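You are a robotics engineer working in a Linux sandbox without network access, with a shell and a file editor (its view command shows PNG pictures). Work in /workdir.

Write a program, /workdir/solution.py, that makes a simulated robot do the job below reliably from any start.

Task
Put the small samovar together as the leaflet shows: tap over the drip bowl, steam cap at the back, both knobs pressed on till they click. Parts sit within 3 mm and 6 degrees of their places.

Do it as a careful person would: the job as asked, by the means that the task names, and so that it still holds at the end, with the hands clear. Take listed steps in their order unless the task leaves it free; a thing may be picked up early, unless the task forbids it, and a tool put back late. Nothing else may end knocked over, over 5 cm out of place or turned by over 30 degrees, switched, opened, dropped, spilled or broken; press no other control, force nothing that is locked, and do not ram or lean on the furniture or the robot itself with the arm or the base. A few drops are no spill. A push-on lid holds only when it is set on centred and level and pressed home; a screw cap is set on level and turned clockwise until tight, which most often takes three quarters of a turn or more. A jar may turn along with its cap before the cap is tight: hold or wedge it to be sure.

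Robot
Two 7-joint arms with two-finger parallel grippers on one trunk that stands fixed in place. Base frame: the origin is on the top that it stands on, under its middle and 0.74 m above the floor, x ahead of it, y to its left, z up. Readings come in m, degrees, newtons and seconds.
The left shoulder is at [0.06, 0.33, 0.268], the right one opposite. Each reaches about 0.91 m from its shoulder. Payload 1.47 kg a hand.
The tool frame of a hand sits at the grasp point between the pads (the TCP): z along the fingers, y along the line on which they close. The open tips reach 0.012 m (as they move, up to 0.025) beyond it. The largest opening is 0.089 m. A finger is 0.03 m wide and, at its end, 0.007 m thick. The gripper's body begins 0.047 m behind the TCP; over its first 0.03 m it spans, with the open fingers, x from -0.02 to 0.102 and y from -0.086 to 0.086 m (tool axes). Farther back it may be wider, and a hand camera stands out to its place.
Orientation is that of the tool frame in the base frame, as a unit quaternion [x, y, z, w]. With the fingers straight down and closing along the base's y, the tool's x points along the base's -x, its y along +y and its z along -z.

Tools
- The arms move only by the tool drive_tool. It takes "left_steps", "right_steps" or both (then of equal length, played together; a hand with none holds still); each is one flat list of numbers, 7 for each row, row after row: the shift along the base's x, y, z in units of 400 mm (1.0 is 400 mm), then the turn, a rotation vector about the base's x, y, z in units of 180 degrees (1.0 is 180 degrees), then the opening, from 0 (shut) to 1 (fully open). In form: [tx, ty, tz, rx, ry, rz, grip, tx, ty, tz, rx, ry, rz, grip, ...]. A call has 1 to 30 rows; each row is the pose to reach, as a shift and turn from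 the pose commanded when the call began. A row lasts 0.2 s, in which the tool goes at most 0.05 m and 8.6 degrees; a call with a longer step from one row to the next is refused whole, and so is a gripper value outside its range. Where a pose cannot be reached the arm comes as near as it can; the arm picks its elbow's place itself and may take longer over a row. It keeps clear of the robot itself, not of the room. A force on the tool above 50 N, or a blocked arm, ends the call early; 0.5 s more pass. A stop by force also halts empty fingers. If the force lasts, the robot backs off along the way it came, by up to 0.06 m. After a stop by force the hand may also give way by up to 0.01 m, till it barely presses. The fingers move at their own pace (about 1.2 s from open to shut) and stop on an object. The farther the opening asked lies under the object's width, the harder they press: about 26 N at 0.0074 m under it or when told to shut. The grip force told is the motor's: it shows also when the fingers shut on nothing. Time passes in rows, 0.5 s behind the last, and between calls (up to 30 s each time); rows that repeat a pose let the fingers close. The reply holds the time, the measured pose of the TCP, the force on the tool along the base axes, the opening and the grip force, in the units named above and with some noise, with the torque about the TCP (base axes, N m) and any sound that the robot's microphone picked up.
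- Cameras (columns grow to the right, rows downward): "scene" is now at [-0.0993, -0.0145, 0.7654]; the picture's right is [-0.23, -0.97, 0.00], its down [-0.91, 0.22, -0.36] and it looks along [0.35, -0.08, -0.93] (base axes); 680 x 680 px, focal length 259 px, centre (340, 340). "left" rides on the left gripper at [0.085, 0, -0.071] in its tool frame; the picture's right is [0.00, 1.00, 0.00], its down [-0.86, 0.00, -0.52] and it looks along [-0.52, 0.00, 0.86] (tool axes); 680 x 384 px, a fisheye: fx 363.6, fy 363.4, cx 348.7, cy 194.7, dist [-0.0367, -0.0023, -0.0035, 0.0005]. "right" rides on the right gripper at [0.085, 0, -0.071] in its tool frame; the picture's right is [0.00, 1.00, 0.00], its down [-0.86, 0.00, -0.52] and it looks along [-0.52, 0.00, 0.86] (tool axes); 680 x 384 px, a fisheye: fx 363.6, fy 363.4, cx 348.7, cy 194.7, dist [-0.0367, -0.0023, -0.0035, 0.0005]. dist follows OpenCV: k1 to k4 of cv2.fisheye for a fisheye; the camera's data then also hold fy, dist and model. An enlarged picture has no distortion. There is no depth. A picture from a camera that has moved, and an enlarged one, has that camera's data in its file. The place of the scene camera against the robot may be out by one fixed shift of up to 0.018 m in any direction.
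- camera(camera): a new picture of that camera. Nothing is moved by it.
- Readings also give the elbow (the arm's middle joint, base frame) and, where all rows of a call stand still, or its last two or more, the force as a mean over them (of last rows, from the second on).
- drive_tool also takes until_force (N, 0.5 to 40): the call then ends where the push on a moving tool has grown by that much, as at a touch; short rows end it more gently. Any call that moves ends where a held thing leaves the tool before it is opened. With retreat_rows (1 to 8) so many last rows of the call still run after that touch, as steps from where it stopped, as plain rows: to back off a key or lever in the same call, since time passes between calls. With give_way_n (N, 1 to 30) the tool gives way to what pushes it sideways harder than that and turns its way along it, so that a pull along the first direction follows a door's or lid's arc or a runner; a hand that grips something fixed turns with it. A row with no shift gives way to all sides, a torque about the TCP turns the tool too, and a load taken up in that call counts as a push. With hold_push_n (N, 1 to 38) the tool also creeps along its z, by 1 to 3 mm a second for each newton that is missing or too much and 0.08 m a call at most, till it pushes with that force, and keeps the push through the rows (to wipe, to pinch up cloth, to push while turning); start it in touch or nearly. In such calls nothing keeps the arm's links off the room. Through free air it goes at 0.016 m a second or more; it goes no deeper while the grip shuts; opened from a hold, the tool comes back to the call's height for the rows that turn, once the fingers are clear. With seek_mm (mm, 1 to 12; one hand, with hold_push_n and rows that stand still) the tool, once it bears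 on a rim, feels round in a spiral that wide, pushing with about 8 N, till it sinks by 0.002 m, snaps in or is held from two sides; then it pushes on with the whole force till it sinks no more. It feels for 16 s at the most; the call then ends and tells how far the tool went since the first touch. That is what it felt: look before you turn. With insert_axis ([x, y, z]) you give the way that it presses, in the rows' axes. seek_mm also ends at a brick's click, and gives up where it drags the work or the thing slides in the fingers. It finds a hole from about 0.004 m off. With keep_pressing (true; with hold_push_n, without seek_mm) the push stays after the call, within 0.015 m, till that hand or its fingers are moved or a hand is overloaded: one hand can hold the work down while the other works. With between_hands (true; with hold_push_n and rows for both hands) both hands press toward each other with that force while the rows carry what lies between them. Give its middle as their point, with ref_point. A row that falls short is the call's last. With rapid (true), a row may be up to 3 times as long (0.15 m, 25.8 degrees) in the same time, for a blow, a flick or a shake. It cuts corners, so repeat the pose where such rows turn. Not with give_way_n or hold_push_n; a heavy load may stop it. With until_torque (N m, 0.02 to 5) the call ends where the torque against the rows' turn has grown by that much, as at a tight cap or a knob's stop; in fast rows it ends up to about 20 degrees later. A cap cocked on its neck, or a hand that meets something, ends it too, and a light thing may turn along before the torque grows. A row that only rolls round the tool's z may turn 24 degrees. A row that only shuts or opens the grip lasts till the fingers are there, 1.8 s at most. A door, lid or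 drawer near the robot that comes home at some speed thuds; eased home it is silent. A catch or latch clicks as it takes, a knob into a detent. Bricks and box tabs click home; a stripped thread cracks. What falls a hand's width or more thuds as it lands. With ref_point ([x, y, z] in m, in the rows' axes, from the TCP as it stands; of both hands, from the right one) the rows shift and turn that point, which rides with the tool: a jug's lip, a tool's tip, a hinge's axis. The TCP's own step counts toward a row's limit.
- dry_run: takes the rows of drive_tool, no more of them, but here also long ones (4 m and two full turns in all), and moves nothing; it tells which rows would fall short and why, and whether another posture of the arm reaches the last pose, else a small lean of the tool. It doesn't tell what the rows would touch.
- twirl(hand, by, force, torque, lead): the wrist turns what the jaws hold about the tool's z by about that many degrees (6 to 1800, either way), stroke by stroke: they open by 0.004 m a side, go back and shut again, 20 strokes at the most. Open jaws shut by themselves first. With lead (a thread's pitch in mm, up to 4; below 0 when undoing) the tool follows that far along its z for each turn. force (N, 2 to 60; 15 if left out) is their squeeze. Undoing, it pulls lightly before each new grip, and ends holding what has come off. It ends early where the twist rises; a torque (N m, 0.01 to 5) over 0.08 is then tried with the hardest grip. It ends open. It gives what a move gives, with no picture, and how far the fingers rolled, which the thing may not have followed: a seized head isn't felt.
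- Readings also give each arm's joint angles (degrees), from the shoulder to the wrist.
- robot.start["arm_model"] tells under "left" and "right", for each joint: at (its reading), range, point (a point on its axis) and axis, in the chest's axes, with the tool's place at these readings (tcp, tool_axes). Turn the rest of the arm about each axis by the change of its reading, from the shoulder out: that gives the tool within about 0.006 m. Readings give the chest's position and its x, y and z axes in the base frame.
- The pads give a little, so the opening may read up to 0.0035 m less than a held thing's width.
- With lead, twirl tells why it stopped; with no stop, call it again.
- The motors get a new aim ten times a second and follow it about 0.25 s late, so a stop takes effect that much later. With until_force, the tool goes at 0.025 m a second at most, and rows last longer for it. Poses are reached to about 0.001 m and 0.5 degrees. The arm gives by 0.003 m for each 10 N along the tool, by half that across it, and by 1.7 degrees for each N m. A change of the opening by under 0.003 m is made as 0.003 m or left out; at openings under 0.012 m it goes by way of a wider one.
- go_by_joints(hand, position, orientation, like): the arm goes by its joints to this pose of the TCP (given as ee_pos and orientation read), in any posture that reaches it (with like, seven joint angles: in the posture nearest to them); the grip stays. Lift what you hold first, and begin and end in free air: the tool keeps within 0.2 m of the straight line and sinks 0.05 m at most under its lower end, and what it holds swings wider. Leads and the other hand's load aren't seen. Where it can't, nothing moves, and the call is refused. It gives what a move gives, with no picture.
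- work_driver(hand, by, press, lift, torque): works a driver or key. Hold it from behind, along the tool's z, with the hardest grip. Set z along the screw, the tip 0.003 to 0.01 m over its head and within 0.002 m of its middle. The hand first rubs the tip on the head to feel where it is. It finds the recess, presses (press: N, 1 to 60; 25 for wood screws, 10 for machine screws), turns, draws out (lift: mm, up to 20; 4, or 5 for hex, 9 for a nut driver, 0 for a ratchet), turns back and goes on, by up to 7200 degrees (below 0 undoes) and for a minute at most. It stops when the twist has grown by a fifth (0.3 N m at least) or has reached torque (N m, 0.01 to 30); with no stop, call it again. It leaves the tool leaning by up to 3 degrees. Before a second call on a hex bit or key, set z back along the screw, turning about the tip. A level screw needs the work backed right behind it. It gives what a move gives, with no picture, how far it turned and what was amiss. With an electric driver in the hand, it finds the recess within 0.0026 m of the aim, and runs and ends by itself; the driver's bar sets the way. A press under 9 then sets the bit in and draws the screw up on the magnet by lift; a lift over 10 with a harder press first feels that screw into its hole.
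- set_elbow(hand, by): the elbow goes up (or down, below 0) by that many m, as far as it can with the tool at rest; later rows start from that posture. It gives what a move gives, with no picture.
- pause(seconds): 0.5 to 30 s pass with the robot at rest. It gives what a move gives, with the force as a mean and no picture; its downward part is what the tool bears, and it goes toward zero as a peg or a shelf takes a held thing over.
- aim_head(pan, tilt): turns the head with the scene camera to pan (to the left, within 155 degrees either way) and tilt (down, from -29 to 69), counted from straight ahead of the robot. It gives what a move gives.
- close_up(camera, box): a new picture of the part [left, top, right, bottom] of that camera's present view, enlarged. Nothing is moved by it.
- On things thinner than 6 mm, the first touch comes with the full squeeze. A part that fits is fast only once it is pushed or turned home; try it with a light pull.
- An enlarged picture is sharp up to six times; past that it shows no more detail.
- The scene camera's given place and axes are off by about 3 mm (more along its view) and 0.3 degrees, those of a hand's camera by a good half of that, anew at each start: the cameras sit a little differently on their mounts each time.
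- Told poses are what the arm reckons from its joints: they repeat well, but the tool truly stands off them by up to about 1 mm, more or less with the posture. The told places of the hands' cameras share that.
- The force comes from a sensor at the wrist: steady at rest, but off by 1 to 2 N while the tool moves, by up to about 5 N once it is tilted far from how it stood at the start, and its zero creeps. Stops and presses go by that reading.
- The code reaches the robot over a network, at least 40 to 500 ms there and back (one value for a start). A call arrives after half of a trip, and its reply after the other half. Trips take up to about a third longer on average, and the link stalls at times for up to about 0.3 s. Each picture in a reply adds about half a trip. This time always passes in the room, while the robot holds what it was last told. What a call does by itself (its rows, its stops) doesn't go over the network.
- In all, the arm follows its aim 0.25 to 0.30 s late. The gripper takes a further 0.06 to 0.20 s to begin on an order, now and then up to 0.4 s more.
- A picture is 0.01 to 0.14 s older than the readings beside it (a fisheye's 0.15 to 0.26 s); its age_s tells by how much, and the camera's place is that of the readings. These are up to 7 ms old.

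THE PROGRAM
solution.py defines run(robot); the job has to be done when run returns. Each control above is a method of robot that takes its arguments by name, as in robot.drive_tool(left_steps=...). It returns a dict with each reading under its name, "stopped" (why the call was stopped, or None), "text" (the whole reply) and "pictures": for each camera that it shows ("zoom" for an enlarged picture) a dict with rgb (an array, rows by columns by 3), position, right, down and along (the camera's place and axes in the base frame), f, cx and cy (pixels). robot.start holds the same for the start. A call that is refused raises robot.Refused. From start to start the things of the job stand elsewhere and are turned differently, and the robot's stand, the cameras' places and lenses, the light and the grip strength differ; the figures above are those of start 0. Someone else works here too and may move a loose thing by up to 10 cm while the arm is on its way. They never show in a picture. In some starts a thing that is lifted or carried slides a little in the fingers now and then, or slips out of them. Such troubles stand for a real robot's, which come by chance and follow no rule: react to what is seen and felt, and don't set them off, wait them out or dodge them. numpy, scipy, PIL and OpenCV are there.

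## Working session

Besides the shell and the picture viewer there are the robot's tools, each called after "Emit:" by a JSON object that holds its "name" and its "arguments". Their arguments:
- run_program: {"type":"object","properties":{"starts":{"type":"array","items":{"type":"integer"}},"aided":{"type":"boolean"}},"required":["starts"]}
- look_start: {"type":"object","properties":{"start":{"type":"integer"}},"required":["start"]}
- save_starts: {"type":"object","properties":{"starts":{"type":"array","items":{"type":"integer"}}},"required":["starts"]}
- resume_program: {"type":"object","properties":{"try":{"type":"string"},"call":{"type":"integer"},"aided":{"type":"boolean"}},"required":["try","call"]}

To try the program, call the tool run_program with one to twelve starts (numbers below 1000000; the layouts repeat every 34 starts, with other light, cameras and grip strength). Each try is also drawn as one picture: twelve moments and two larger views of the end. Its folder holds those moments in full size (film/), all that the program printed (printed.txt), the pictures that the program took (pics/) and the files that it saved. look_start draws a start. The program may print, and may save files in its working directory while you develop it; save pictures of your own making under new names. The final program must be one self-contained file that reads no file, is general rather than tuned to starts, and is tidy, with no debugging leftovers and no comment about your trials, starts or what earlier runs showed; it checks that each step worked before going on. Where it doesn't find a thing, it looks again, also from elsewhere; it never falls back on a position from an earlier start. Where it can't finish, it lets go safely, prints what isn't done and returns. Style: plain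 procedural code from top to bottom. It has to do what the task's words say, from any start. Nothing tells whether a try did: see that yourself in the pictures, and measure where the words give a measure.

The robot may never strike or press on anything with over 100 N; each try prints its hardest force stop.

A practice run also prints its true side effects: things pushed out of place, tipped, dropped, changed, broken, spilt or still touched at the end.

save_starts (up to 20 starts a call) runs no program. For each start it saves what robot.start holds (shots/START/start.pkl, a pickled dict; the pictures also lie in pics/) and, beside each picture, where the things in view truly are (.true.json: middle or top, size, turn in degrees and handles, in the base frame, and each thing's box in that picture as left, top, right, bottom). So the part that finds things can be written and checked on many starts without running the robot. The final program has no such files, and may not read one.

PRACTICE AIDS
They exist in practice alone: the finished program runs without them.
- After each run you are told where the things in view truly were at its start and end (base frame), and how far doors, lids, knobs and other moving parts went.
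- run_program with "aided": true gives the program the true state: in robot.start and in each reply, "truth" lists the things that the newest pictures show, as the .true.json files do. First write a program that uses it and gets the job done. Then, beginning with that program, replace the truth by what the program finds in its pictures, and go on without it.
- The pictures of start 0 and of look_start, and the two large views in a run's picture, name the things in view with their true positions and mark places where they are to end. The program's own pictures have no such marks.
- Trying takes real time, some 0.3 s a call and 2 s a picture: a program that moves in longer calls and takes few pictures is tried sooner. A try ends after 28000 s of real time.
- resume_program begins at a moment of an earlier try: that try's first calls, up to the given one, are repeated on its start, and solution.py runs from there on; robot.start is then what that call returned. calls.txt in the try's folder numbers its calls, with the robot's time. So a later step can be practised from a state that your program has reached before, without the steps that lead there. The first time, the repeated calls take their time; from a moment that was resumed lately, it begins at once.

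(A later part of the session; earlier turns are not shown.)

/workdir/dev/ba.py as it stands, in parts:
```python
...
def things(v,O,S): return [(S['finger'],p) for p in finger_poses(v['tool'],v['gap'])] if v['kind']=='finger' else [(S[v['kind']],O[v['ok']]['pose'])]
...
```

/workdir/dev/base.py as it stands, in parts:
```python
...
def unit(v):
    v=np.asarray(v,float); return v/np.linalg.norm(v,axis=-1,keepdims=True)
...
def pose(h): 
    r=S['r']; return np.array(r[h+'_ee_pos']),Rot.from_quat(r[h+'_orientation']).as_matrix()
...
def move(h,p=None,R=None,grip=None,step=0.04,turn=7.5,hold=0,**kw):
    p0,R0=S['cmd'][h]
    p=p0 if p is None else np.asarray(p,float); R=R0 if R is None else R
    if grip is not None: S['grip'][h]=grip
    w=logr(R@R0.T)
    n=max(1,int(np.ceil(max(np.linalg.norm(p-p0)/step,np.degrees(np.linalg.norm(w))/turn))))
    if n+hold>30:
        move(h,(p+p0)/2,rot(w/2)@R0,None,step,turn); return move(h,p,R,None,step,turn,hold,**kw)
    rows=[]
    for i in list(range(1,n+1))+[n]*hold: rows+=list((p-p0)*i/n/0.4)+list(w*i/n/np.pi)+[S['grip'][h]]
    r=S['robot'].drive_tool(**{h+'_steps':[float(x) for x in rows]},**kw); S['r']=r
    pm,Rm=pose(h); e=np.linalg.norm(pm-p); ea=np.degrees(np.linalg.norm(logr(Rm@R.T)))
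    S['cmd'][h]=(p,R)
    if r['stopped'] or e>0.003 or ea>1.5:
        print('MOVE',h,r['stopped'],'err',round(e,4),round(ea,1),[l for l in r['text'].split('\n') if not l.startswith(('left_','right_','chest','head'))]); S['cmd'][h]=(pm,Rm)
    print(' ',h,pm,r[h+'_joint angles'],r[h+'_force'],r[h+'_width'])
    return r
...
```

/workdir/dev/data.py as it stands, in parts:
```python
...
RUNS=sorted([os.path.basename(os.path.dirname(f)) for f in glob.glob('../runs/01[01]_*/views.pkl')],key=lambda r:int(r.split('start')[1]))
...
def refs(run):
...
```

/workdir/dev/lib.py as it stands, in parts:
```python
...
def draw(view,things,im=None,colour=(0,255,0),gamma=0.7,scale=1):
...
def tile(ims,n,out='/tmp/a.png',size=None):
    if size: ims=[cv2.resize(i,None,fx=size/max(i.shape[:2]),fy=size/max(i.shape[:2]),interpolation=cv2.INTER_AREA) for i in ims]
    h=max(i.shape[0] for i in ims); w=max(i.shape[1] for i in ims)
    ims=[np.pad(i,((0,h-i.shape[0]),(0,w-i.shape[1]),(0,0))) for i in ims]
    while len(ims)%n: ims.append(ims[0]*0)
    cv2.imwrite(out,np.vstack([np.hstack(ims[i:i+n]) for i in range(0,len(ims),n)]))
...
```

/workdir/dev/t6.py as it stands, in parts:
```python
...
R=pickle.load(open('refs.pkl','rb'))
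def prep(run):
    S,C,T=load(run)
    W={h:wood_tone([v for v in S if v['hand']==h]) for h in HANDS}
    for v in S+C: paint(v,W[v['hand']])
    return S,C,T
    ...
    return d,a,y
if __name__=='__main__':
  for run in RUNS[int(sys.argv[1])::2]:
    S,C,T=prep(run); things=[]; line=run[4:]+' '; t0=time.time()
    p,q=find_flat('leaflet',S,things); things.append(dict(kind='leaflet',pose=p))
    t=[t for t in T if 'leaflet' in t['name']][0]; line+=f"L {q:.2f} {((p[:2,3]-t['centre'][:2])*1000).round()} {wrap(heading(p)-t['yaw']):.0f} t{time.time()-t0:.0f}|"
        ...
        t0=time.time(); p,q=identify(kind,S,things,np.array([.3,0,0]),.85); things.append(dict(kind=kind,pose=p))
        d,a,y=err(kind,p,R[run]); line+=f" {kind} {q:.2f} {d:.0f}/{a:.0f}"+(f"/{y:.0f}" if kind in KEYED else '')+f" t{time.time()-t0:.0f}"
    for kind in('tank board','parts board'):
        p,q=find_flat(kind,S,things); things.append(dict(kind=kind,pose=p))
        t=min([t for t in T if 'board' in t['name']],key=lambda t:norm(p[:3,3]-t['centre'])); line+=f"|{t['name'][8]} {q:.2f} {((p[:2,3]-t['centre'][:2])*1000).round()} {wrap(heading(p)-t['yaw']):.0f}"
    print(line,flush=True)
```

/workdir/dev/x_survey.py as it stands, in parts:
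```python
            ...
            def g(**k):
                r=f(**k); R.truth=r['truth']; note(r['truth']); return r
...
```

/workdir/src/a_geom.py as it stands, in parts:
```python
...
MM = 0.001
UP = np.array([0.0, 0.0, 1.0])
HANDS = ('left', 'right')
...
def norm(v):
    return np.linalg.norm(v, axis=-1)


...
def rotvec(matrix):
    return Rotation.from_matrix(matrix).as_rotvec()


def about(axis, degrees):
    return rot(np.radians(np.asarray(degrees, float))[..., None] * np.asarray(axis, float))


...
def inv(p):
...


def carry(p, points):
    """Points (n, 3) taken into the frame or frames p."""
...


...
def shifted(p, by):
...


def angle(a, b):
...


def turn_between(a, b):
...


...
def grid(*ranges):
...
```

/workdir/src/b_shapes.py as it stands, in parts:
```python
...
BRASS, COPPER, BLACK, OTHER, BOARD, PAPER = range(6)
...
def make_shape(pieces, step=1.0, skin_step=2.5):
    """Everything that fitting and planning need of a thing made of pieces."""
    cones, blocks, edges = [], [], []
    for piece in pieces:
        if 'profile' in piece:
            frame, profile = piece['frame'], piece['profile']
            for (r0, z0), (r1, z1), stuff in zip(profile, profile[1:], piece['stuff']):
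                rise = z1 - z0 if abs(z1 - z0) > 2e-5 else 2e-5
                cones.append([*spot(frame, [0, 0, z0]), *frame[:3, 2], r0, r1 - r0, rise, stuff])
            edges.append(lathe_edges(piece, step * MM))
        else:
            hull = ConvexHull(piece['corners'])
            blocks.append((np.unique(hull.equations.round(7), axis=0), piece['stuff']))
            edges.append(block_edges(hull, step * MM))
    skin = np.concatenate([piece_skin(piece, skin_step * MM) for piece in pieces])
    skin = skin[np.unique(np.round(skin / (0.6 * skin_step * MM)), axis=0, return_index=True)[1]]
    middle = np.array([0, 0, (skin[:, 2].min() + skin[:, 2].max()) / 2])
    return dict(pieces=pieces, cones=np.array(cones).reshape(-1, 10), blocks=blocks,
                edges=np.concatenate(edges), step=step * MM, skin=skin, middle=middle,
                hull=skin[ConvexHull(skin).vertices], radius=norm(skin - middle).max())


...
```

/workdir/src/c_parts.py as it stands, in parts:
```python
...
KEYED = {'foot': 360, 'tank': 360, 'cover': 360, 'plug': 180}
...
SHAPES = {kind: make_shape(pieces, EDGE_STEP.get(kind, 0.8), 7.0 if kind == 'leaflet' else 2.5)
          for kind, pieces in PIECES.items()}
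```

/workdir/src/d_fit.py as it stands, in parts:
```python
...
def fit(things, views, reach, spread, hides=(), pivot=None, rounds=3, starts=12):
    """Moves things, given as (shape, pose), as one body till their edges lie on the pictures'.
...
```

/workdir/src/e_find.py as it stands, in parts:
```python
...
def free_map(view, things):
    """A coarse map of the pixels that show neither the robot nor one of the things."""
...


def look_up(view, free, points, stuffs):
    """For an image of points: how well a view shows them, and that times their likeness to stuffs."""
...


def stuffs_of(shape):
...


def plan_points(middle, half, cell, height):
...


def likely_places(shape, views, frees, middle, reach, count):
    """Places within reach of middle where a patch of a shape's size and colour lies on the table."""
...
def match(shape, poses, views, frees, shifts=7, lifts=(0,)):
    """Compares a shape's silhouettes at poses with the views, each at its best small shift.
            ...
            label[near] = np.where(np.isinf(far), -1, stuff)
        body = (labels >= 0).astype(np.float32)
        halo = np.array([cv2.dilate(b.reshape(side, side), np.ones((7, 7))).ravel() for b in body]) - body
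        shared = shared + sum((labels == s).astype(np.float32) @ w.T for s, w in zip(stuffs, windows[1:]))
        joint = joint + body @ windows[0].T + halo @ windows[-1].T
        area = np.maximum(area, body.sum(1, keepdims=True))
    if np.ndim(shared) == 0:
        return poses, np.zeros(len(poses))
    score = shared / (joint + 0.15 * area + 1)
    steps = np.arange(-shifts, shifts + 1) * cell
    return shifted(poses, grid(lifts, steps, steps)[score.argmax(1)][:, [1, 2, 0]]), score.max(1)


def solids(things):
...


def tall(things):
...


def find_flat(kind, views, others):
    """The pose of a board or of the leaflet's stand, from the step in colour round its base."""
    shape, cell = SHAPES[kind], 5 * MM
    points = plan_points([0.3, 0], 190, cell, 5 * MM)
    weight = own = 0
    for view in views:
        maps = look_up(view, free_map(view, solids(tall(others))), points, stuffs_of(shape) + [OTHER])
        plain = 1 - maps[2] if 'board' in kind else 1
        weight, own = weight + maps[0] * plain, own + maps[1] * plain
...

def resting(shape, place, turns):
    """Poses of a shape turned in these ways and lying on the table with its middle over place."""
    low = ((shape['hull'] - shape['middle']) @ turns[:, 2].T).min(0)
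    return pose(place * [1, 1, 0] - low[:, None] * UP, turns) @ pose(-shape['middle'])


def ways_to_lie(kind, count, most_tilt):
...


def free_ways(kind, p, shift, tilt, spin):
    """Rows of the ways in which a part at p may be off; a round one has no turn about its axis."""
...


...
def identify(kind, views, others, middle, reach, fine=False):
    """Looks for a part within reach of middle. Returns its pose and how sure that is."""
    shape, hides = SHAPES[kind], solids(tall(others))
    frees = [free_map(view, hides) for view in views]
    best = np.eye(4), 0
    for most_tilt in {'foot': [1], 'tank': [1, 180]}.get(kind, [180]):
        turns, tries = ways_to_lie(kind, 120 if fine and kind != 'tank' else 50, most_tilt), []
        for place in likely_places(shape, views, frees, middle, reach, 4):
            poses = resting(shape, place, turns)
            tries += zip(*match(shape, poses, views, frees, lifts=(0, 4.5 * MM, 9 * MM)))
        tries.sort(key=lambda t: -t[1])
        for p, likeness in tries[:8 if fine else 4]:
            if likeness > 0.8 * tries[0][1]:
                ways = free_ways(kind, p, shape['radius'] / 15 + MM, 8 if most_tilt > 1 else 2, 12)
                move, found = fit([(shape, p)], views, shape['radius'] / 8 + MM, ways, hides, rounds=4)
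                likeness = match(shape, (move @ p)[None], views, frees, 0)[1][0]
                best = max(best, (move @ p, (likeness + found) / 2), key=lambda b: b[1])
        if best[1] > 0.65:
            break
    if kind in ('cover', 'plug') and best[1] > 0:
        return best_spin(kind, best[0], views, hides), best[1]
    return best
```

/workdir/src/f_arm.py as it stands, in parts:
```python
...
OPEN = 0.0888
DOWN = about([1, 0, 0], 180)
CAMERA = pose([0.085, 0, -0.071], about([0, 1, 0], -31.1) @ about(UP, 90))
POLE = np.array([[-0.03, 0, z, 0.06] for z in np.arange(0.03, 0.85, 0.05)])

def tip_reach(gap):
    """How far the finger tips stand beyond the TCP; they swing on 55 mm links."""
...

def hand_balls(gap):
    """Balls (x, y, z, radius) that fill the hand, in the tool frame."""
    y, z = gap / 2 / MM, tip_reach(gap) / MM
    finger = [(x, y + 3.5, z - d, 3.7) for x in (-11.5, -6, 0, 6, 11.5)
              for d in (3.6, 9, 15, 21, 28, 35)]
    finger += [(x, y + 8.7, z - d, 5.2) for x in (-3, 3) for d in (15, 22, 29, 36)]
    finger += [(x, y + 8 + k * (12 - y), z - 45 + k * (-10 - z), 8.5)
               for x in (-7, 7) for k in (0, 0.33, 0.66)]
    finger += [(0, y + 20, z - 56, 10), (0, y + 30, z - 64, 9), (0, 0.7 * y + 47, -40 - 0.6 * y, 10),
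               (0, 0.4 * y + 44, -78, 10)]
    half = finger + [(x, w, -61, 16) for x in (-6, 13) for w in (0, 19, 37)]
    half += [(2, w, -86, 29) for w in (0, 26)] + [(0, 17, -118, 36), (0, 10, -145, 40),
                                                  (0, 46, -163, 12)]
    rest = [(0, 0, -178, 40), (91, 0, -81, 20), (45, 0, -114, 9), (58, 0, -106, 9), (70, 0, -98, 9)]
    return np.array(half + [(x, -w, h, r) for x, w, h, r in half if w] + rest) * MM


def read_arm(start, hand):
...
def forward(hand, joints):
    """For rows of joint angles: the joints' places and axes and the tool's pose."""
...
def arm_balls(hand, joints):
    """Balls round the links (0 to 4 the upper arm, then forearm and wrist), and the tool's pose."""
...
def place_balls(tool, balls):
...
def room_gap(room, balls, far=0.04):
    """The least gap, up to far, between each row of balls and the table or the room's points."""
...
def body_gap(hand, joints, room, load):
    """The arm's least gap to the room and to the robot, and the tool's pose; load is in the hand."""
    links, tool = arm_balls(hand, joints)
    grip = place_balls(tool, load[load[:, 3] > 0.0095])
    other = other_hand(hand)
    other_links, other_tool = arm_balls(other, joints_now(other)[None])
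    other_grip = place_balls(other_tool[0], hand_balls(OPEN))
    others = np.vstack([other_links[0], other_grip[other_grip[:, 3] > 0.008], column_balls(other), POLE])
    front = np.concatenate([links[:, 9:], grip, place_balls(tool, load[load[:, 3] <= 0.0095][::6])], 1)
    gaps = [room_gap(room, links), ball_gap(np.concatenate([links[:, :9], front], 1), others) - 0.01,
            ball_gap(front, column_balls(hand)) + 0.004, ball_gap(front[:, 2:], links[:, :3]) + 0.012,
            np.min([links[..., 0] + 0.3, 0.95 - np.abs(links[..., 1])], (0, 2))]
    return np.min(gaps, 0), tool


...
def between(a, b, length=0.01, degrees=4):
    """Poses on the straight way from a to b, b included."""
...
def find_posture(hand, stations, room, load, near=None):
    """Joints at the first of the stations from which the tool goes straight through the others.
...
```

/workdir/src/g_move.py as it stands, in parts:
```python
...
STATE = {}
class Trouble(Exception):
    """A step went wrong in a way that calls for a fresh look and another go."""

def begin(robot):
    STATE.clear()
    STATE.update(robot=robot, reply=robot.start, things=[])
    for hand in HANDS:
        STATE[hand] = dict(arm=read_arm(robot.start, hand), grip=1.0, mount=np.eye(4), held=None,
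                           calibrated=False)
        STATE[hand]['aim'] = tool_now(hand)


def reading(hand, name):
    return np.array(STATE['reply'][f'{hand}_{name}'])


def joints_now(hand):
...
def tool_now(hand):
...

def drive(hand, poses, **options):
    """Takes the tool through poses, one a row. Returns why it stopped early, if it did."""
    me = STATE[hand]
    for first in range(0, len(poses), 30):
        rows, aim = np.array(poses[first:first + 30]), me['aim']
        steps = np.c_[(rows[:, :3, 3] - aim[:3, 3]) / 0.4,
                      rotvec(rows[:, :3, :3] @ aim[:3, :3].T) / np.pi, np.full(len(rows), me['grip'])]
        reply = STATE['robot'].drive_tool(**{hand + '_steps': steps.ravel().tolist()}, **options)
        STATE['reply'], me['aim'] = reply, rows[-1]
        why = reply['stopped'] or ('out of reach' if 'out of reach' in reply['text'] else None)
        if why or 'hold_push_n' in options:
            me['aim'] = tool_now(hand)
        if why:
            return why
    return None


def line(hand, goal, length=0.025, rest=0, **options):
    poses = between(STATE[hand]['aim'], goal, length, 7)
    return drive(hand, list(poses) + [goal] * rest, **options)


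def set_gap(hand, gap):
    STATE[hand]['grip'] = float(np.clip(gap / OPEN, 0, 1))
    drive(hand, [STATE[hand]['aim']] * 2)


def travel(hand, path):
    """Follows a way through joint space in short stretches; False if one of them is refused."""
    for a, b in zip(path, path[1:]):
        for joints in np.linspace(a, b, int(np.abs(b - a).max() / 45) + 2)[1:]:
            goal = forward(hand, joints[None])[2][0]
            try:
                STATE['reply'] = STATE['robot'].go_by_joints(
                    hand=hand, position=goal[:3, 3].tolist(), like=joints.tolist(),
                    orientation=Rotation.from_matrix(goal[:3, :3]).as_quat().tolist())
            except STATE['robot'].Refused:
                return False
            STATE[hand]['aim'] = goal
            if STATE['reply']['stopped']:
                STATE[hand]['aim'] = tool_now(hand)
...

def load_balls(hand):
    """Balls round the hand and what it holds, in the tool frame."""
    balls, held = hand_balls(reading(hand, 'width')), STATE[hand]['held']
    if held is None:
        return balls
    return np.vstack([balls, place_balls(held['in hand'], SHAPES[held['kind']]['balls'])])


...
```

View /tmp/a.png

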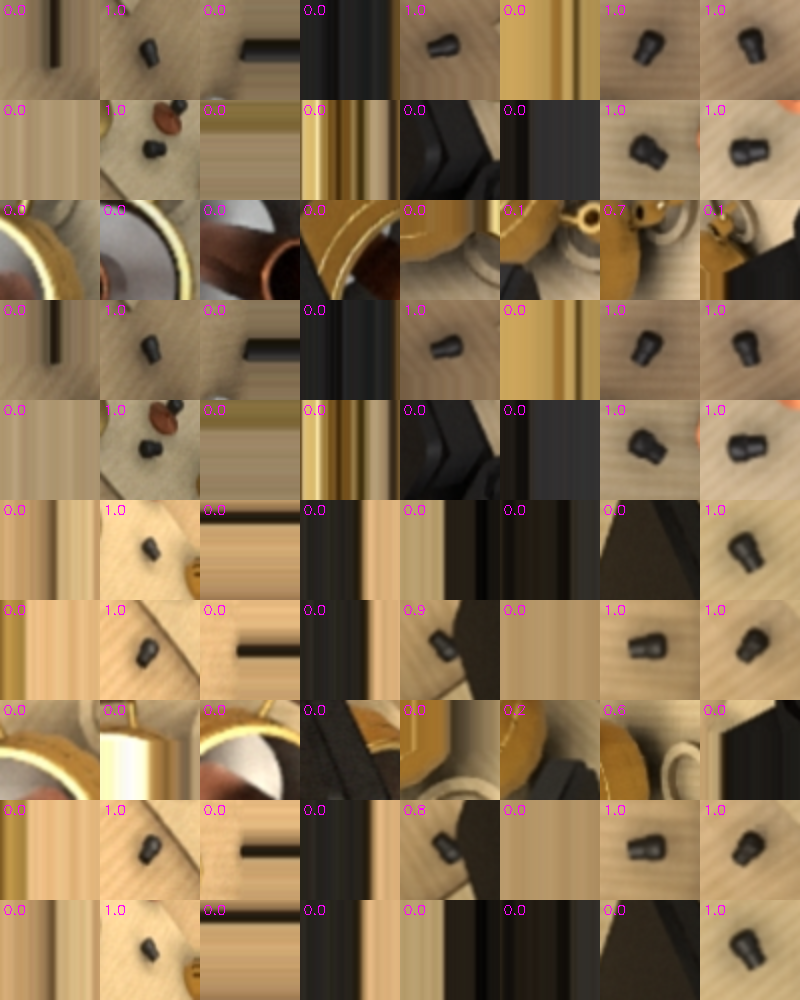

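```bash
cd /workdir && python - <<'EOF'
p='src/e_find.py'; s=open(p).read()
a=s.index("def find_flat"); b=s.index("def resting")
s=s[:a]+'''def find_flat(kinds, views, others):
    """One of kinds, boards or the leaflet's stand, found by the step in colour round its base."""
    shape, cell, hides = SHAPES[kinds[0]], 5 * MM, solids(tall(others))
    points = plan_points([0.3, 0], 190, cell, 5 * MM)
    weight = own = 0
    for view in views:
        maps = look_up(view, free_map(view, hides), points, stuffs_of(shape) + [OTHER])
        plain = 1 - maps[2] if 'board' in kinds[0] else 1
        weight, own = weight + maps[0] * plain, own + maps[1] * plain
    size, local = shape['hull'].max(0)[:2], plan_points([0, 0], 55, cell, 0)
    apart = (points[..., 0] > 0.1) & (points[..., 0] < 0.8)
    for other in others:
        apart &= norm(points - other['pose'][:3, 3]) > (0.2 if 'board' in other['kind'] else 0)
    tries = []
    for yaw in range(-135, -44, 3) if kinds == ['leaflet'] else range(0, 180, 3):
        flat, score = (local @ about(UP, yaw))[..., :2], 0
        for axis, sign in grid((0, 1), (-1, 1)):
            out = sign * flat[..., axis] - size[axis]
            within, means, seen = np.abs(flat[..., 1 - axis]) < size[1 - axis], [], 1
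            for band in (np.abs(out + 2 * cell) < 2 * cell, np.abs(out - 2 * cell) < 2 * cell):
                kernel = (band & within) / np.float32(np.sum(band & within))
                total = cv2.filter2D(weight, -1, kernel)
                means.append(cv2.filter2D(own, -1, kernel) / (total + 1e-3))
                seen = np.minimum(seen, total / 0.5)
            score = score + np.clip(means[0] - means[1], -0.1, 0.35) * seen
        best = np.unravel_index(np.argmax(score * apart), apart.shape)
        tries.append((score[best], pose(points[best] * [1, 1, 0], about(UP, yaw))))
    guess, fits = max(tries, key=lambda t: t[0])[1], []
    for kind in kinds:
        for p in guess @ pose(turn=about(UP, [0] if kind == 'leaflet' else [0, 180])):
            move, found = fit([(SHAPES[kind], p)], views, 15 * MM, [10 * MM, 10 * MM, 0, 0, 0, 3],
                              hides, rounds=4)
            fits.append(dict(kind=kind, pose=move @ p, sure=found))
    return max(fits, key=lambda f: f['sure'])


'''+s[b:]
s=s.replace("joint + 0.15 * area + 1","joint + (0.5 if len(views) > 3 else 0.15) * area + 1")
s=s.replace("(likeness + found) / 2), key","np.sqrt(likeness * found)), key")
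open(p,'w').write(s)
p='dev/t6.py'; s=open(p).read()
s=s.replace("p,q=find_flat('leaflet',S,things); things.append(dict(kind='leaflet',pose=p))","o=find_flat(['leaflet'],S,things); things.append(o); p,q=o['pose'],o['sure']")
s=s.replace("p,q=find_flat(kind,S,things); things.append(dict(kind=kind,pose=p))","o=find_flat(['tank board','parts board'],S,things); things.append(o); p,q=o['pose'],o['sure']")
s=s.replace("{t['name'][8]}","{t['name'][8]}{o['kind'][0]}")
s=s.replace("""line+=f" {kind} {q:.2f} {d:.0f}/{a:.0f}"+(f"/{y:.0f}" if kind in KEYED else '')+f" t{time.time()-t0:.0f}\"""","""line+=f" {kind[:2]} {q:.2f} {d:.0f}/{a:.0f}"+(f"/{y:.0f}" if kind in KEYED else '')
    for kind in('knob','cap','plug','damper','grate'): line+=f" x{identify(kind,S,things,np.array([.3,0,0]),.85)[1]:.2f}\"""")
open(p,'w').write(s)
EOF
cd dev; export OMP_NUM_THREADS=1 OPENBLAS_NUM_THREADS=1; (timeout 560 python t6.py 0 > /tmp/o0 2>&1 & timeout 560 python t6.py 1 > /tmp/o1 2>&1; wait); cat /tmp/o0 /tmp/o1
```

```text
start0 L 0.77 [ 2. -0.] -0 t2| fo 0.84 2/1/0 ta 0.82 1/0/0 co 0.79 1/1/0 cr 0.78 1/2 bo 0.88 2/2 gr 0.83 2/1 da 0.76 2/2 pl 0.69 5/4/1 ca 0.64 5/96 kn 0.76 1/2 kn 0.76 3/10 x0.59 x0.40 x0.49 x0.42 x0.54|pp 0.88 [-1. -0.] 0|tt 0.87 [-0. -1.] 0
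start2 L 0.82 [2. 0.] 0 t3| fo 0.87 2/0/1 ta 0.79 0/0/-0 co 0.83 1/1/-0 cr 0.80 2/3 bo 0.90 1/1 gr 0.86 1/1 da 0.74 3/1 pl 0.69 2/1/-1 ca 0.66 7/95 kn 0.78 2/10 kn 0.76 2/5 x0.56 x0.33 x0.43 x0.41 x0.54|pp 0.88 [-0.  2.] -0|tt 0.91 [-1.  1.] -0
start4 L 0.73 [ 1. -0.] 0 t3| fo 0.81 4/1/1 ta 0.80 1/0/-0 co 0.78 2/1/1 cr 0.81 2/2 bo 0.86 1/1 gr 0.82 2/3 da 0.70 3/6 pl 0.68 3/4/1 ca 0.61 10/129 kn 0.72 3/11 kn 0.63 2/39 x0.57 x0.40 x0.39 x0.40 x0.53|pp 0.86 [-1.  1.] -0|tt 0.86 [1. 1.] -0
start7 L 0.84 [ 4. -0.] -0 t2| fo 0.86 2/0/0 ta 0.80 1/0/0 co 0.82 1/1/-0 cr 0.76 2/3 bo 0.87 4/1 gr 0.84 2/1 da 0.70 3/1 pl 0.69 2/2/3 ca 0.69 4/5 kn 0.77 1/1 kn 0.75 1/47 x0.55 x0.40 x0.41 x0.38 x0.54|tt 0.89 [1. 1.] -0|pp 0.91 [0. 0.] -0
start9 L 0.79 [ 2. -0.] -0 t2| fo 0.87 2/1/0 ta 0.79 2/1/-0 co 0.79 1/1/-1 cr 0.69 4/4 bo 0.88 3/2 gr 0.82 2/1 da 0.78 1/2 pl 0.68 1/1/3 ca 0.66 5/95 kn 0.78 2/11 kn 0.76 1/26 x0.59 x0.39 x0.37 x0.40 x0.51|pp 0.89 [0. 1.] -0|tt 0.89 [1. 1.] 0
start12 L 0.82 [ 3. -1.] -0 t2| fo 0.86 2/1/1 ta 0.80 1/0/-0 co 0.81 2/2/0 cr 0.74 3/2 bo 0.88 2/1 gr 0.83 2/1 da 0.77 2/2 pl 0.69 2/2/-1 ca 0.70 2/6 kn 0.79 3/6 kn 0.75 2/17 x0.61 x0.33 x0.40 x0.39 x0.53|pp 0.84 [0. 1.] 0|tt 0.89 [0. 2.] -0
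start17 L 0.74 [ 1. -1.] -0 t3| fo 0.86 3/1/0 ta 0.80 2/0/-0 co 0.80 1/1/1 cr 0.59 2/0 bo 0.86 2/2 gr 0.86 2/2 da 0.74 2/2 pl 0.75 3/3/23 ca 0.68 3/2 kn 0.79 2/25 kn 0.61 405/116 x0.53 x0.40 x0.43 x0.39 x0.52|pp 0.90 [0. 0.] -0|tt 0.87 [0. 1.] 0
start1 L 0.79 [ 2. -1.] -0 t3| fo 0.84 1/0/0 ta 0.80 0/0/-0 co 0.80 1/0/-0 cr 0.75 2/1 bo 0.87 1/2 gr 0.82 1/1 da 0.70 1/2 pl 0.65 2/0/1 ca 0.66 2/2 kn 0.73 1/8 kn 0.70 1/5 x0.59 x0.39 x0.41 x0.40 x0.53|pp 0.91 [-0. -0.] -0|tt 0.86 [1. 1.] -0
start3 L 0.82 [ 3. -1.] 0 t3| fo 0.84 1/0/-1 ta 0.81 1/0/-8 co 0.80 2/1/0 cr 0.75 3/1 bo 0.86 2/2 gr 0.82 2/1 da 0.75 3/2 pl 0.64 2/3/-0 ca 0.64 10/124 kn 0.76 2/2 kn 0.76 3/3 x0.59 x0.33 x0.41 x0.41 x0.53|tt 0.88 [1. 1.] -0|pp 0.90 [ 2. -0.] 0
start6 L 0.78 [2. 0.] -0 t3| fo 0.84 1/0/1 ta 0.81 1/0/-0 co 0.81 1/1/0 cr 0.79 2/0 bo 0.88 2/4 gr 0.84 2/1 da 0.77 2/2 pl 0.63 2/2/-1 ca 0.67 6/53 kn 0.75 2/48 kn 0.72 2/143 x0.55 x0.28 x0.42 x0.38 x0.52|tt 0.85 [1. 1.] -0|pp 0.87 [-1.  1.] -0
start8 L 0.72 [ 1. -1.] 0 t3| fo 0.85 1/1/0 ta 0.77 1/0/3 co 0.79 1/2/-2 cr 0.74 2/5 bo 0.84 2/3 gr 0.79 3/1 da 0.76 2/2 pl 0.63 3/4/-3 ca 0.64 11/123 kn 0.73 0/2 kn 0.65 2/20 x0.57 x0.40 x0.44 x0.39 x0.54|pp 0.89 [-1.  0.] 0|tt 0.83 [0. 1.] -0
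start10 L 0.75 [ 1. -1.] -0 t3| fo 0.85 1/0/-0 ta 0.75 1/0/0 co 0.81 1/0/1 cr 0.73 2/3 bo 0.83 2/3 gr 0.83 3/1 da 0.80 1/4 pl 0.74 2/0/-2 ca 0.79 2/1 kn 0.73 1/27 kn 0.75 1/30 x0.59 x0.41 x0.48 x0.44 x0.55|tt 0.85 [ 1. -1.] -0|pp 0.86 [-0.  0.] 0
start13 L 0.82 [3. 1.] 0 t3| fo 0.85 1/0/1 ta 0.80 1/0/0 co 0.80 1/0/-0 cr 0.74 1/2 bo 0.88 1/4 gr 0.83 2/0 da 0.73 3/1 pl 0.70 3/3/0 ca 0.64 11/122 kn 0.81 3/166 kn 0.71 2/135 x0.58 x0.40 x0.41 x0.39 x0.55|pp 0.87 [-0.  0.] 0|tt 0.88 [-0.  1.] -0
start18 L 0.84 [ 2. -0.] 0 t3| fo 0.86 1/0/0 ta 0.83 2/4/2 co 0.82 2/1/1 cr 0.81 1/1 bo 0.85 1/1 gr 0.86 1/0 da 0.76 1/3 pl 0.79 3/0/-24 ca 0.67 1/4 kn 0.77 1/8 kn 0.75 1/4 x0.57 x0.29 x0.38 x0.40 x0.54|pp 0.92 [ 1. -1.] 1|tt 0.90 [-0. -0.] -0
```

```bash
cd /workdir/dev && cat > t7.py <<'EOF'
from t6 import *
ims=[]
for run in('011_start17','011_start4'):
    S,C,T=prep(run); things=[dict(kind=o['kind'],pose=o['pose']) for o in R[run] if o['kind']!='knob']
    things.append(find_flat(['leaflet'],S,[]))
    shape=SHAPES['knob']; frees=[free_map(v,solids(things)) for v in S]
    print([o['t']['centre'] for o in R[run] if o['kind']=='knob'])
    P=likely_places(shape,S,frees,np.array([.3,0,0]),.85,5)
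    for c in P:
        ps,sc=match(shape,resting(shape,c,ways_to_lie('knob',50,180)),S,frees,lifts=(0,.0045,.009)); i=np.argsort(-sc)[:3]
        out=[]
        for p in ps[i]:
            m,f=fit([(shape,p)],S,shape['radius']/8+MM,free_ways('knob',p,shape['radius']/15+MM,8,12),solids(things),rounds=4)
            out.append((round(f,2),round(match(shape,(m@p)[None],S,frees,0)[1][0],2)))
        print(c,sc[i],np.array(out).ravel())
    for o in R[run]:
        if o['kind'] in('knob','cap'):
            for v in C:
                if v['tag']==o['kind'] and norm(v['target']-o['pose'][:3,3])<.03: ims.append(draw(v,[(SHAPES[o['kind']],o['pose'])],scale=.4))
tile(ims,4)
EOF
python t7.py
```

```text
[[0.272, -0.355, 0.009], [0.216, -0.556, 0.019]]
[ 0.216  -0.558   0.0155] [0.4984 0.4884 0.4883] [0.83 0.46 0.87 0.42 0.68 0.45]
[ 0.273  -0.354   0.0155] [0.6416 0.6077 0.6071] [0.95 0.65 0.88 0.66 0.9  0.61]
[0.342  0.165  0.0155] [0.4448 0.4429 0.4405] [0.58 0.44 0.61 0.44 0.62 0.44]
[ 0.042  -0.021   0.0155] [0.5549 0.5517 0.5505] [0.65 0.54 0.73 0.53 0.48 0.53]
[-0.069   0.414   0.0155] [0. 0. 0.] [0.38 0.   0.36 0.   0.48 0.  ]
[[0.229, -0.459, 0.018], [0.211, -0.55, 0.018]]
[ 0.228  -0.459   0.0155] [0.563  0.5528 0.5497] [0.94 0.55 0.81 0.54 0.93 0.55]
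[ 0.213  -0.549   0.0155] [0.4939 0.4879 0.4781] [0.84 0.48 0.8  0.46 0.83 0.43]
[0.354  0.129  0.0155] [0.4059 0.4048 0.4018] [0.62 0.36 0.54 0.37 0.56 0.37]
[0.372  0.138  0.0155] [0.416  0.4115 0.4085] [0.5  0.37 0.54 0.37 0.59 0.4 ]
[-0.078   0.42    0.0155] [0.0046 0.0046 0.0043] [0.56 0.   0.49 0.   0.56 0.  ]
```

View /tmp/a.png

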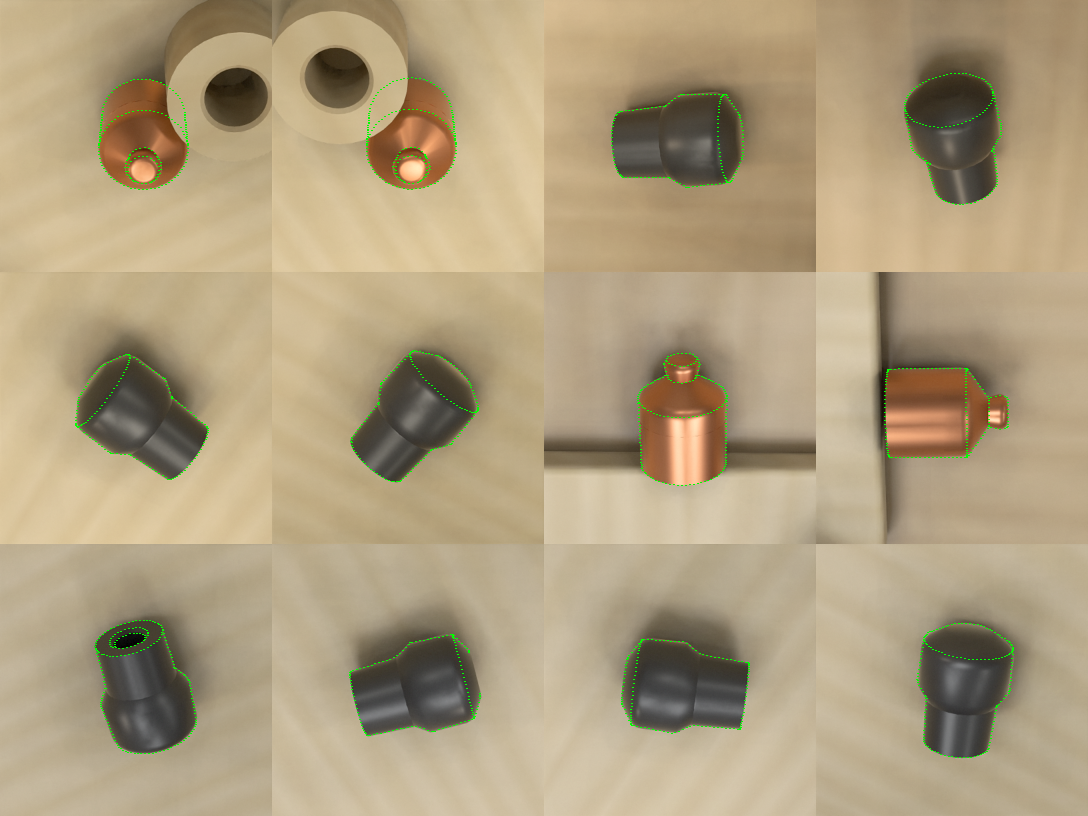

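```bash
cd /workdir
python - <<'EOF'
p='src/f_arm.py'; s=open(p).read()
s=s.replace("POLE = np.array([[-0.03, 0, z, 0.06] for z in np.arange(0.03, 0.85, 0.05)])","POLE = np.array([[0, 0, 0, 0.068]] + [[-0.03, 0, z, 0.06] for z in np.arange(0.03, 0.85, 0.05)])")
s=s.replace("for x in (-11.5, -6, 0, 6, 11.5)","for x in (-12, -6, 0, 6, 12)")
s=s.replace("arm_balls(other, joints_now(other)[None])","arm_balls(other, STATE[other]['stand'][None])")
open(p,'w').write(s)
p='src/b_shapes.py'; s=open(p).read()
s=s.replace("""    return dict(pieces=pieces, cones""","""    radius = norm(skin - middle).max()
    cells = np.unique(np.floor((skin - middle) / (radius / 3.5)), axis=0, return_inverse=True)[1].ravel()
    groups = [skin[cells == k] for k in range(cells.max() + 1)]
    balls = np.array([[*g.mean(0), norm(g - g.mean(0)).max()] for g in groups])
    return dict(pieces=pieces, cones""").replace("radius=norm(skin - middle).max())","radius=radius, balls=balls)")
open(p,'w').write(s)
p='src/g_move.py'; s=open(p).read()
a=s.index("def begin"); b=s.index("def reading")
s=s[:a]+'''def begin(robot):
    STATE.clear()
    STATE.update(robot=robot, reply=robot.start, things=[])
    for hand in HANDS:
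        STATE[hand] = dict(arm=read_arm(robot.start, hand), stand=joints_now(hand), grip=1.0,
                           held=None, mount=np.eye(4), calibrated=False, wood=None)


'''+s[b:]
a=s.index("def drive"); b=s.index("def load_balls")
s=s[:a]+'''def drive(hand, poses, **options):
    """Takes the tool through poses, one a row. Returns why it stopped early, if it did."""
    for first in range(0, len(poses), 30):
        rows, now = np.array(poses[first:first + 30]), poses[first - 1] if first else tool_now(hand)
        steps = np.c_[(rows[:, :3, 3] - now[:3, 3]) / 0.4, rotvec(rows[:, :3, :3] @ now[:3, :3].T) / np.pi,
                      np.full(len(rows), STATE[hand]['grip'])]
        reply = STATE['robot'].drive_tool(**{hand + '_steps': steps.ravel().tolist()}, **options)
        STATE['reply'] = reply
        if reply['stopped'] or 'out of reach' in reply['text']:
            return reply['stopped'] or 'out of reach'
    return None


def line(hand, goal, length=0.02, rest=0, **options):
    return drive(hand, list(between(tool_now(hand), goal, length, 6)) + [goal] * rest, **options)


def settle(hand, goal):
    """Takes the tool to goal and trims away what it then reads off."""
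    for _ in range(3):
        why = line(hand, goal, rest=1)
        if why:
            raise Trouble(f'the {hand} arm was stopped: {why}')
        now = tool_now(hand)
        if norm(now[:3, 3] - goal[:3, 3]) < 0.25 * MM and turn_between(now, goal) < 0.25:
            break


def set_gap(hand, gap):
    STATE[hand]['grip'] = float(np.clip(gap / OPEN, 0, 1))
    drive(hand, [tool_now(hand)] * 2)


def travel(hand, path):
    """Follows a way through joint space in short stretches; False if one of them is refused."""
    for a, b in zip(path, path[1:]):
        for joints in np.linspace(a, b, int(np.abs(b - a).max() / 45) + 2)[1:]:
            goal = forward(hand, joints[None])[2][0]
            try:
                STATE['reply'] = STATE['robot'].go_by_joints(
                    hand=hand, position=goal[:3, 3].tolist(), like=joints.tolist(),
                    orientation=Rotation.from_matrix(goal[:3, :3]).as_quat().tolist())
            except STATE['robot'].Refused:
                return False
            if STATE['reply']['stopped']:
                raise Trouble(f"the {hand} arm was stopped: {STATE['reply']['stopped']}")
    return True


'''+s[b:]
open(p,'w').write(s)
EOF
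cat > src/i_plan.py <<'EOF'
# ---------------------------------------------------------------- planning a grasp and a move

# For each part: the height on its axis at which the pads take it, its width there (both in mm)
# and the turns about its axis that the jaws may have.
ANY_TURN = range(0, 360, 15)
GRIPS = {
    'grate': [(27, 14.8, ANY_TURN)],
    'bowl': [(26, 55.6, ANY_TURN)],
    'tank': [(139, 39.5, (0, 180, 20, 160, 200, 340, 45, 135, 225, 315, 90, 270))],
    'plug': [(39, 4.6, (0, 180)), (36.5, 26.8, (90, 270))],
    'cover': [(20, 54, ANY_TURN)],
    'cap': [(9, 17.8, ANY_TURN), (13, 17.8, ANY_TURN)],
    'knob': [(16, 19, ANY_TURN), (19.5, 19, ANY_TURN)],
    'crown': [(35, 59, ANY_TURN)],
    'damper': [(32, 17.7, ANY_TURN)],
}
SLACK, HOVER = 8 * MM, 0.045


def room_of(things):
    return cKDTree(np.vstack([carry(p, shape['skin']) for shape, p in solids(things)]))


def others_than(*these):
    return [t for t in STATE['things'] if all(t is not one for one in these)]


def back_way(tools):
    """The way out from between the open fingers: up and back along them."""
    way, across = UP - tools[..., :3, 2], tools[..., :3, 1]
    return unit(way - across * np.sum(way * across, -1, keepdims=True))


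def hand_gaps(tools, gap, room, ways, steps):
    """The hand's least gap to the room as it moves from each tool pose along its way."""
    balls, least = hand_balls(gap), np.full(len(tools), 0.01)
    balls = balls + np.outer(np.clip(-balls[:, 2] / 15, 0, 0.004), [0, 0, 0, 1])
    for step in steps:
        some = least > 0
        moved = shifted(tools, step * ways)[some]
        least[some] = np.minimum(least[some], room_gap(room, place_balls(moved, balls), 0.01))
    return least


def tightness(gaps):
    return np.where(gaps > 0.7 * MM, 3 * np.maximum(0, 1 - gaps / (3.5 * MM)) ** 2, np.inf)


def reach_guess(hand, tools):
    """A rough cost of reaching tool poses, inf where the wrist would be out of range."""
    wrist = tools[:, :3, 3] - 0.3 * tools[:, :3, 2] - STATE[hand]['arm']['points'][1]
    far, lean = norm(wrist), angle(tools[:, :3, 2], -UP)
    inward = np.maximum(0, -np.sum(tools[:, :2, 2] * unit(wrist[:, :2]), 1))
    cost = (lean / 50) ** 2 + inward + 8 * np.maximum(0, far - 0.6) + 8 * np.maximum(0, 0.27 - far)
    return np.where((far < 0.74) & (far > 0.12) & (lean < 82), cost, np.inf)


def list_grasps(kind):
    """Tool poses in a part's own frame, with the width, a cost and a number for each style."""
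    rows = []
    for number, (height, width, turns) in enumerate(GRIPS[kind]):
        pitches = (0, -15, 15, -30, 30) if kind == 'tank' else np.arange(-120, 121, 7.5)
        for style, (pitch, aside, deep) in enumerate(grid(pitches, np.arange(-10, 11, 2), (4, 6.5))):
            if pitch % 15 and width > 20:
                continue
            cost = 0.3 * number + abs(pitch) / 60 + (aside / 10) ** 2 * (0.5 + width / 20) + 0.3 * (deep < 5)
            rows += [(height, width, turn, pitch, aside, deep, cost, 10000 * number + style) for turn in turns]
    height, width, turn, pitch, aside, deep, cost, style = np.array(rows).T
    if kind == 'tank':
        cost += 2.5 * np.abs(np.sin(np.radians(turn)))
    tools = pose(height[:, None] * MM * UP, about(UP, turn) @ about([0, 1, 0], pitch) @ DOWN)
    offset = np.c_[aside * MM, 0 * aside, deep * MM - tip_reach(width * MM)]
    return tools @ pose(offset), width * MM, cost, style


def free_grasps(thing, goals):
    """The grasps that are clear where a part lies and not too steep at its goals, the best first."""
    grasps, widths, costs, styles = list_grasps(thing['kind'])
    tools, upward = thing['pose'] @ grasps, np.unique(goals[:, 2, :3].round(2), axis=0)
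    lean, goal_lean = angle(tools[:, :3, 2], -UP), angle(grasps[:, None, :3, 2], -upward).min(1)
    costs = costs + 2 * tools[:, 2, 1] ** 2 + 0.5 * np.maximum(0, -tools[:, 2, 0])
    order = costs + (lean / 50) ** 2 + (goal_lean / 50) ** 2
    order[(lean > 76) | (goal_lean > 81) | (np.abs(tools[:, 2, 1]) > 0.8)] = np.inf
    room, rest, own = room_of(STATE['things']), room_of(others_than(thing)), room_of([thing])
    found = []
    for chunk in np.array_split(np.argsort(order), len(order) // 500 + 1):
        for width in np.unique(widths):
            some = chunk[np.isfinite(order[chunk]) & (widths[chunk] == width)]
            gaps = hand_gaps(tools[some], width + SLACK, room, back_way(tools[some]),
                             (0, 0.008, 0.02, HOVER))
            some, gaps = some[gaps > 0.7 * MM], gaps[gaps > 0.7 * MM]
            gaps = np.minimum(gaps, hand_gaps(tools[some], width, rest, UP, (0, 0.012)))
            gaps[hand_gaps(tools[some], width + 3 * MM, own, UP, [0]) < 0.5 * MM] = 0
            found += [dict(grasp=grasps[i], width=width, style=styles[i], cost=costs[i] + extra)
                      for i, extra in zip(some, tightness(gaps)) if np.isfinite(extra)]
        if len(found) > 1200:
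            break
    return sorted(found, key=lambda g: g['cost'])


def placings(thing, grasp, goals, costs, depth, room):
    """For one grasp: the part's poses at the goals with the hand clear there, and their costs."""
    kind, hold = thing['kind'], grasp['grasp']
    if kind in KEYED:
        spins = pose(turn=about(UP, np.arange(0, 360, KEYED[kind] if KEYED[kind] < 360 else 360)))
    else:
        spins = pose(turn=about(UP, np.arange(0, 360, 15 if len(goals) == 1 else 30)))
    poses = (goals[:, None] @ spins).reshape(-1, 4, 4)
    costs = np.repeat(costs, len(spins)) + 0.5 * np.maximum(0, -(poses @ hold)[:, 2, 0])
    tools = poses @ hold
    some = np.isfinite(np.minimum(*[reach_guess(hand, tools) for hand in HANDS]))
    poses, tools, costs = poses[some], tools[some], costs[some]
    gaps = hand_gaps(tools, grasp['width'] + SLACK - 1.5 * MM, room, back_way(tools), (0, 0.012, HOVER))
    some = gaps > 0.7 * MM
    gaps[some] = np.minimum(gaps[some], hand_gaps(tools[some], grasp['width'], room, UP, (0, depth + 0.012)))
    return poses, costs + tightness(gaps)


def plan_move(thing, goals, costs, depth, hands=HANDS):
    """The best hand, grasp and goal for taking a part to one of goals, which it enters by depth."""
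    grasps, room = free_grasps(thing, goals), room_of(others_than(thing))
    pairs, spots, counts = [], {}, {}
    for grasp in grasps:
        tool = thing['pose'] @ grasp['grasp']
        way = tuple(np.round(tool[:3, :3].ravel(), 2))
        key = id(grasp) if thing['kind'] in KEYED else grasp['style']
        if counts.get(way, 0) >= 3 or (key not in spots and len(spots) > 6000 / (len(goals) + 10)):
            continue
        if key not in spots:
            poses, place_costs = placings(thing, grasp, goals, costs, depth, room)
            spots[key] = (poses @ grasp['grasp'])[np.isfinite(place_costs)], place_costs[np.isfinite(place_costs)]
        ends, place_costs = spots[key]
        counts[way] = counts.get(way, 0) + (len(ends) > 0)
        for hand in hands if len(ends) else ():
            total = grasp['cost'] + reach_guess(hand, tool[None]) + place_costs + reach_guess(hand, ends)
            pairs += [(total[i], hand, grasp, tool, ends[i]) for i in np.argsort(total)[:40] if total[i] < 99]
    best, postures = None, {}
    for total, hand, grasp, tool, end in sorted(pairs, key=lambda pair: pair[0]):
        if len(postures) > 160 or (best and total + 0.6 > best['cost']):
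            break
        load, joints = hand_balls(grasp['width'] + SLACK), []
        for at, first in ((tool, shifted(tool, HOVER * back_way(tool))), (end, shifted(end, (depth + 0.03) * UP))):
            key = (hand, at is tool, *np.round(at[:3, :3].ravel(), 1), *np.round(at[:3, 3] / 0.025))
            if key not in postures:
                postures[key] = find_posture(hand, [first, at], room, load)
            if postures[key] is None:
                break
            total, joints = total + postures[key][1], joints + [postures[key][0]]
        if len(joints) == 2:
            total += norm(joints[0] - joints[1]) / 500
            if best is None or total < best['cost']:
                best = dict(grasp, hand=hand, cost=total, goal=end @ inv(grasp['grasp']), joints=joints)
    return best
EOF
cat > dev/off.py <<'EOF'
from data import *
R=pickle.load(open('/workdir/dev/refs.pkl','rb'))
class Fake:
    class Refused(Exception): pass
def setup(run):
    r=Fake(); n=int(run.split('start')[1]); r.start=pickle.load(open(f'/workdir/shots/{n}/start.pkl','rb')); begin(r); STATE['reply']=dict(r.start)
    if not os.path.exists('/workdir/dev/truths.pkl'): pickle.dump({k:load(k)[2] for k in RUNS},open('/workdir/dev/truths.pkl','wb'))
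    T=pickle.load(open('/workdir/dev/truths.pkl','rb'))[run]
    things=[dict(kind=o['kind'],pose=o['pose'].copy(),placed=False) for o in R[run]]
    for t in T:
        k=t['name'].replace('samovar ','')
        if k in('leaflet','tank board','parts board'): things.append(dict(kind=k,pose=pose([*t['centre'][:2],0],about(UP,t['yaw'])),placed=False))
    STATE['things']=things; room=room_of(things)
    for h,side in(('right',-1),('left',1)):
        j=find_posture(h,[pose([0.12,0.66*side,.36],about(UP,80*side)@DOWN)],room,hand_balls(OPEN))[0]; STATE[h]['stand']=j; STATE['reply'][h+'_joint angles']=j
    return things
SE={'grate':('foot',(0,0,34.3),26),'bowl':('foot',(0,-96,7.6),4),'tank':('foot',(0,0,49),19),'plug':('tank',(0,-84,33.6),21),'cover':('tank',(0,0,105.8),55),'cap':('cover',(0,43,9.25),12),'knob':('cover',(43,0,9.25),11),'crown':('cover',(0,0,28.3),26),'damper':('tank',(0,0,152),8)}
def desc(t,pl):
    if not pl: return 'NONE'
    a=t['pose']@pl['grasp']; b=pl['goal']@pl['grasp']
    return f"{pl['hand'][0]}{pl['cost']:.1f} {angle(a[:3,2],-UP):.0f}>{angle(b[:3,2],-UP):.0f}"
if __name__=='__main__':
  for run in RUNS[int(sys.argv[1])::2]:
    things=setup(run); line=run[4:]; k=1
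    get=lambda kind:[t for t in things if t['kind']==kind and not(kind=='knob' and t['placed'])][0]
    for kind in('grate','bowl','tank','plug','cover','cap','knob','knob','crown','damper'):
        t=get(kind); par,at,depth=SE[kind]; at=np.array(at)*MM
        if kind=='knob': at=at*[k,1,1]; k=-k
        goal=get(par)['pose']@pose(at); t0=time.time()
        pl=plan_move(t,goal[None],np.zeros(1),depth*MM); line+=f" |{kind[:3]}({angle(t['pose'][:3,2],UP):.0f}) {desc(t,pl)} t{time.time()-t0:.0f}"
        t['pose']=goal; t['placed']=True
    print(line,flush=True)
EOF
cd dev; export OMP_NUM_THREADS=1 OPENBLAS_NUM_THREADS=1; python -c "
from off import *
setup(RUNS[0])"; (timeout 560 python off.py 0 > /tmp/o0 2>&1 & timeout 560 python off.py 1 > /tmp/o1 2>&1; wait); cat /tmp/o0 /tmp/o1
```

```text
start0 |gra(19) r1.1 4>15 t18 |bow(0) r1.2 15>15 t15 |tan(0) l0.4 0>0 t6 |plu(0) r0.6 0>0 t7 |cov(0) r0.4 0>0 t17 |cap(0) r1.1 0>0 t16 |kno(180) NONE t0 |kno(93) NONE t4 |cro(0) r2.0 15>15 t23 |dam(0) r1.2 8>8 t22
start2 |gra(0) r0.4 0>0 t9 |bow(0) r0.2 0>0 t15 |tan(0) l0.9 0>0 t6 |plu(0) r0.7 0>0 t6 |cov(9) r0.5 9>0 t11 |cap(0) r1.1 0>0 t15 |kno(93) r6.5 55>38 t8 |kno(93) r8.1 48>45 t8 |cro(0) r0.2 0>0 t15 |dam(0) r0.6 0>0 t11
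start4 |gra(1) l0.3 1>0 t11 |bow(0) r1.4 15>15 t20 |tan(0) l0.2 0>0 t6 |plu(0) r1.1 0>0 t5 |cov(0) r0.5 0>0 t17 |cap(88) r7.3 66>23 t3 |kno(94) r12.8 19>75 t8 |kno(94) r8.0 57>38 t12 |cro(20) r2.9 26>30 t15 |dam(23) r0.9 23>0 t3
start7 |gra(1) r0.2 1>1 t15 |bow(1) r0.6 1>1 t14 |tan(0) r1.1 0>1 t7 |plu(0) r0.6 0>1 t9 |cov(0) r0.3 0>1 t17 |cap(0) r0.7 0>1 t10 |kno(93) r8.2 48>44 t7 |kno(94) r6.8 19>76 t6 |cro(0) r1.2 0>1 t14 |dam(0) r0.6 0>1 t9
start1 |gra(0) r0.6 0>0 t20 |bow(0) r0.5 0>0 t11 |tan(0) l0.9 0>0 t6 |plu(0) r0.7 0>0 t9 |cov(0) r0.5 0>0 t19 |cap(0) r1.0 0>0 t16 |kno(43) r2.9 13>30 t27 |kno(94) r6.6 56>37 t9 |cro(0) r1.5 15>15 t12 |dam(22) r0.9 22>0 t5
start3 |gra(0) r0.2 0>0 t17 |bow(25) r1.8 6>30 t12 |tan(1) r0.9 1>0 t6 |plu(0) r1.2 0>0 t11 |cov(0) r0.2 0>0 t17 |cap(0) r1.4 7>8 t16 |kno(144) NONE t0 |kno(94) r8.6 19>75 t8 |cro(17) l1.7 27>15 t6 |dam(0) r0.2 0>0 t14
start6 |gra(0) r0.4 0>0 t16 |bow(26) r1.2 15>15 t9 |tan(0) r0.5 0>0 t6 |plu(0) r0.9 0>0 t11 |cov(0) r0.6 0>0 t17 |cap(0) r0.9 0>0 t15 |kno(93) l6.7 56>38 t6 |kno(92) r6.1 62>30 t9 |cro(13) r0.6 13>0 t4 |dam(0) r1.6 15>15 t19
start8 |gra(0) l0.9 0>0 t28 |bow(25) r2.4 13>30 t8 |tan(1) l0.3 1>0 t7 |plu(0) r1.7 0>0 t12 |cov(0) r1.0 0>0 t17 |cap(0) r0.9 0>0 t16 |kno(94) l8.4 19>75 t5 |kno(94) r10.9 19>75 t11 |cro(0) r1.5 15>15 t19 |dam(31) r1.2 24>7 t4
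```

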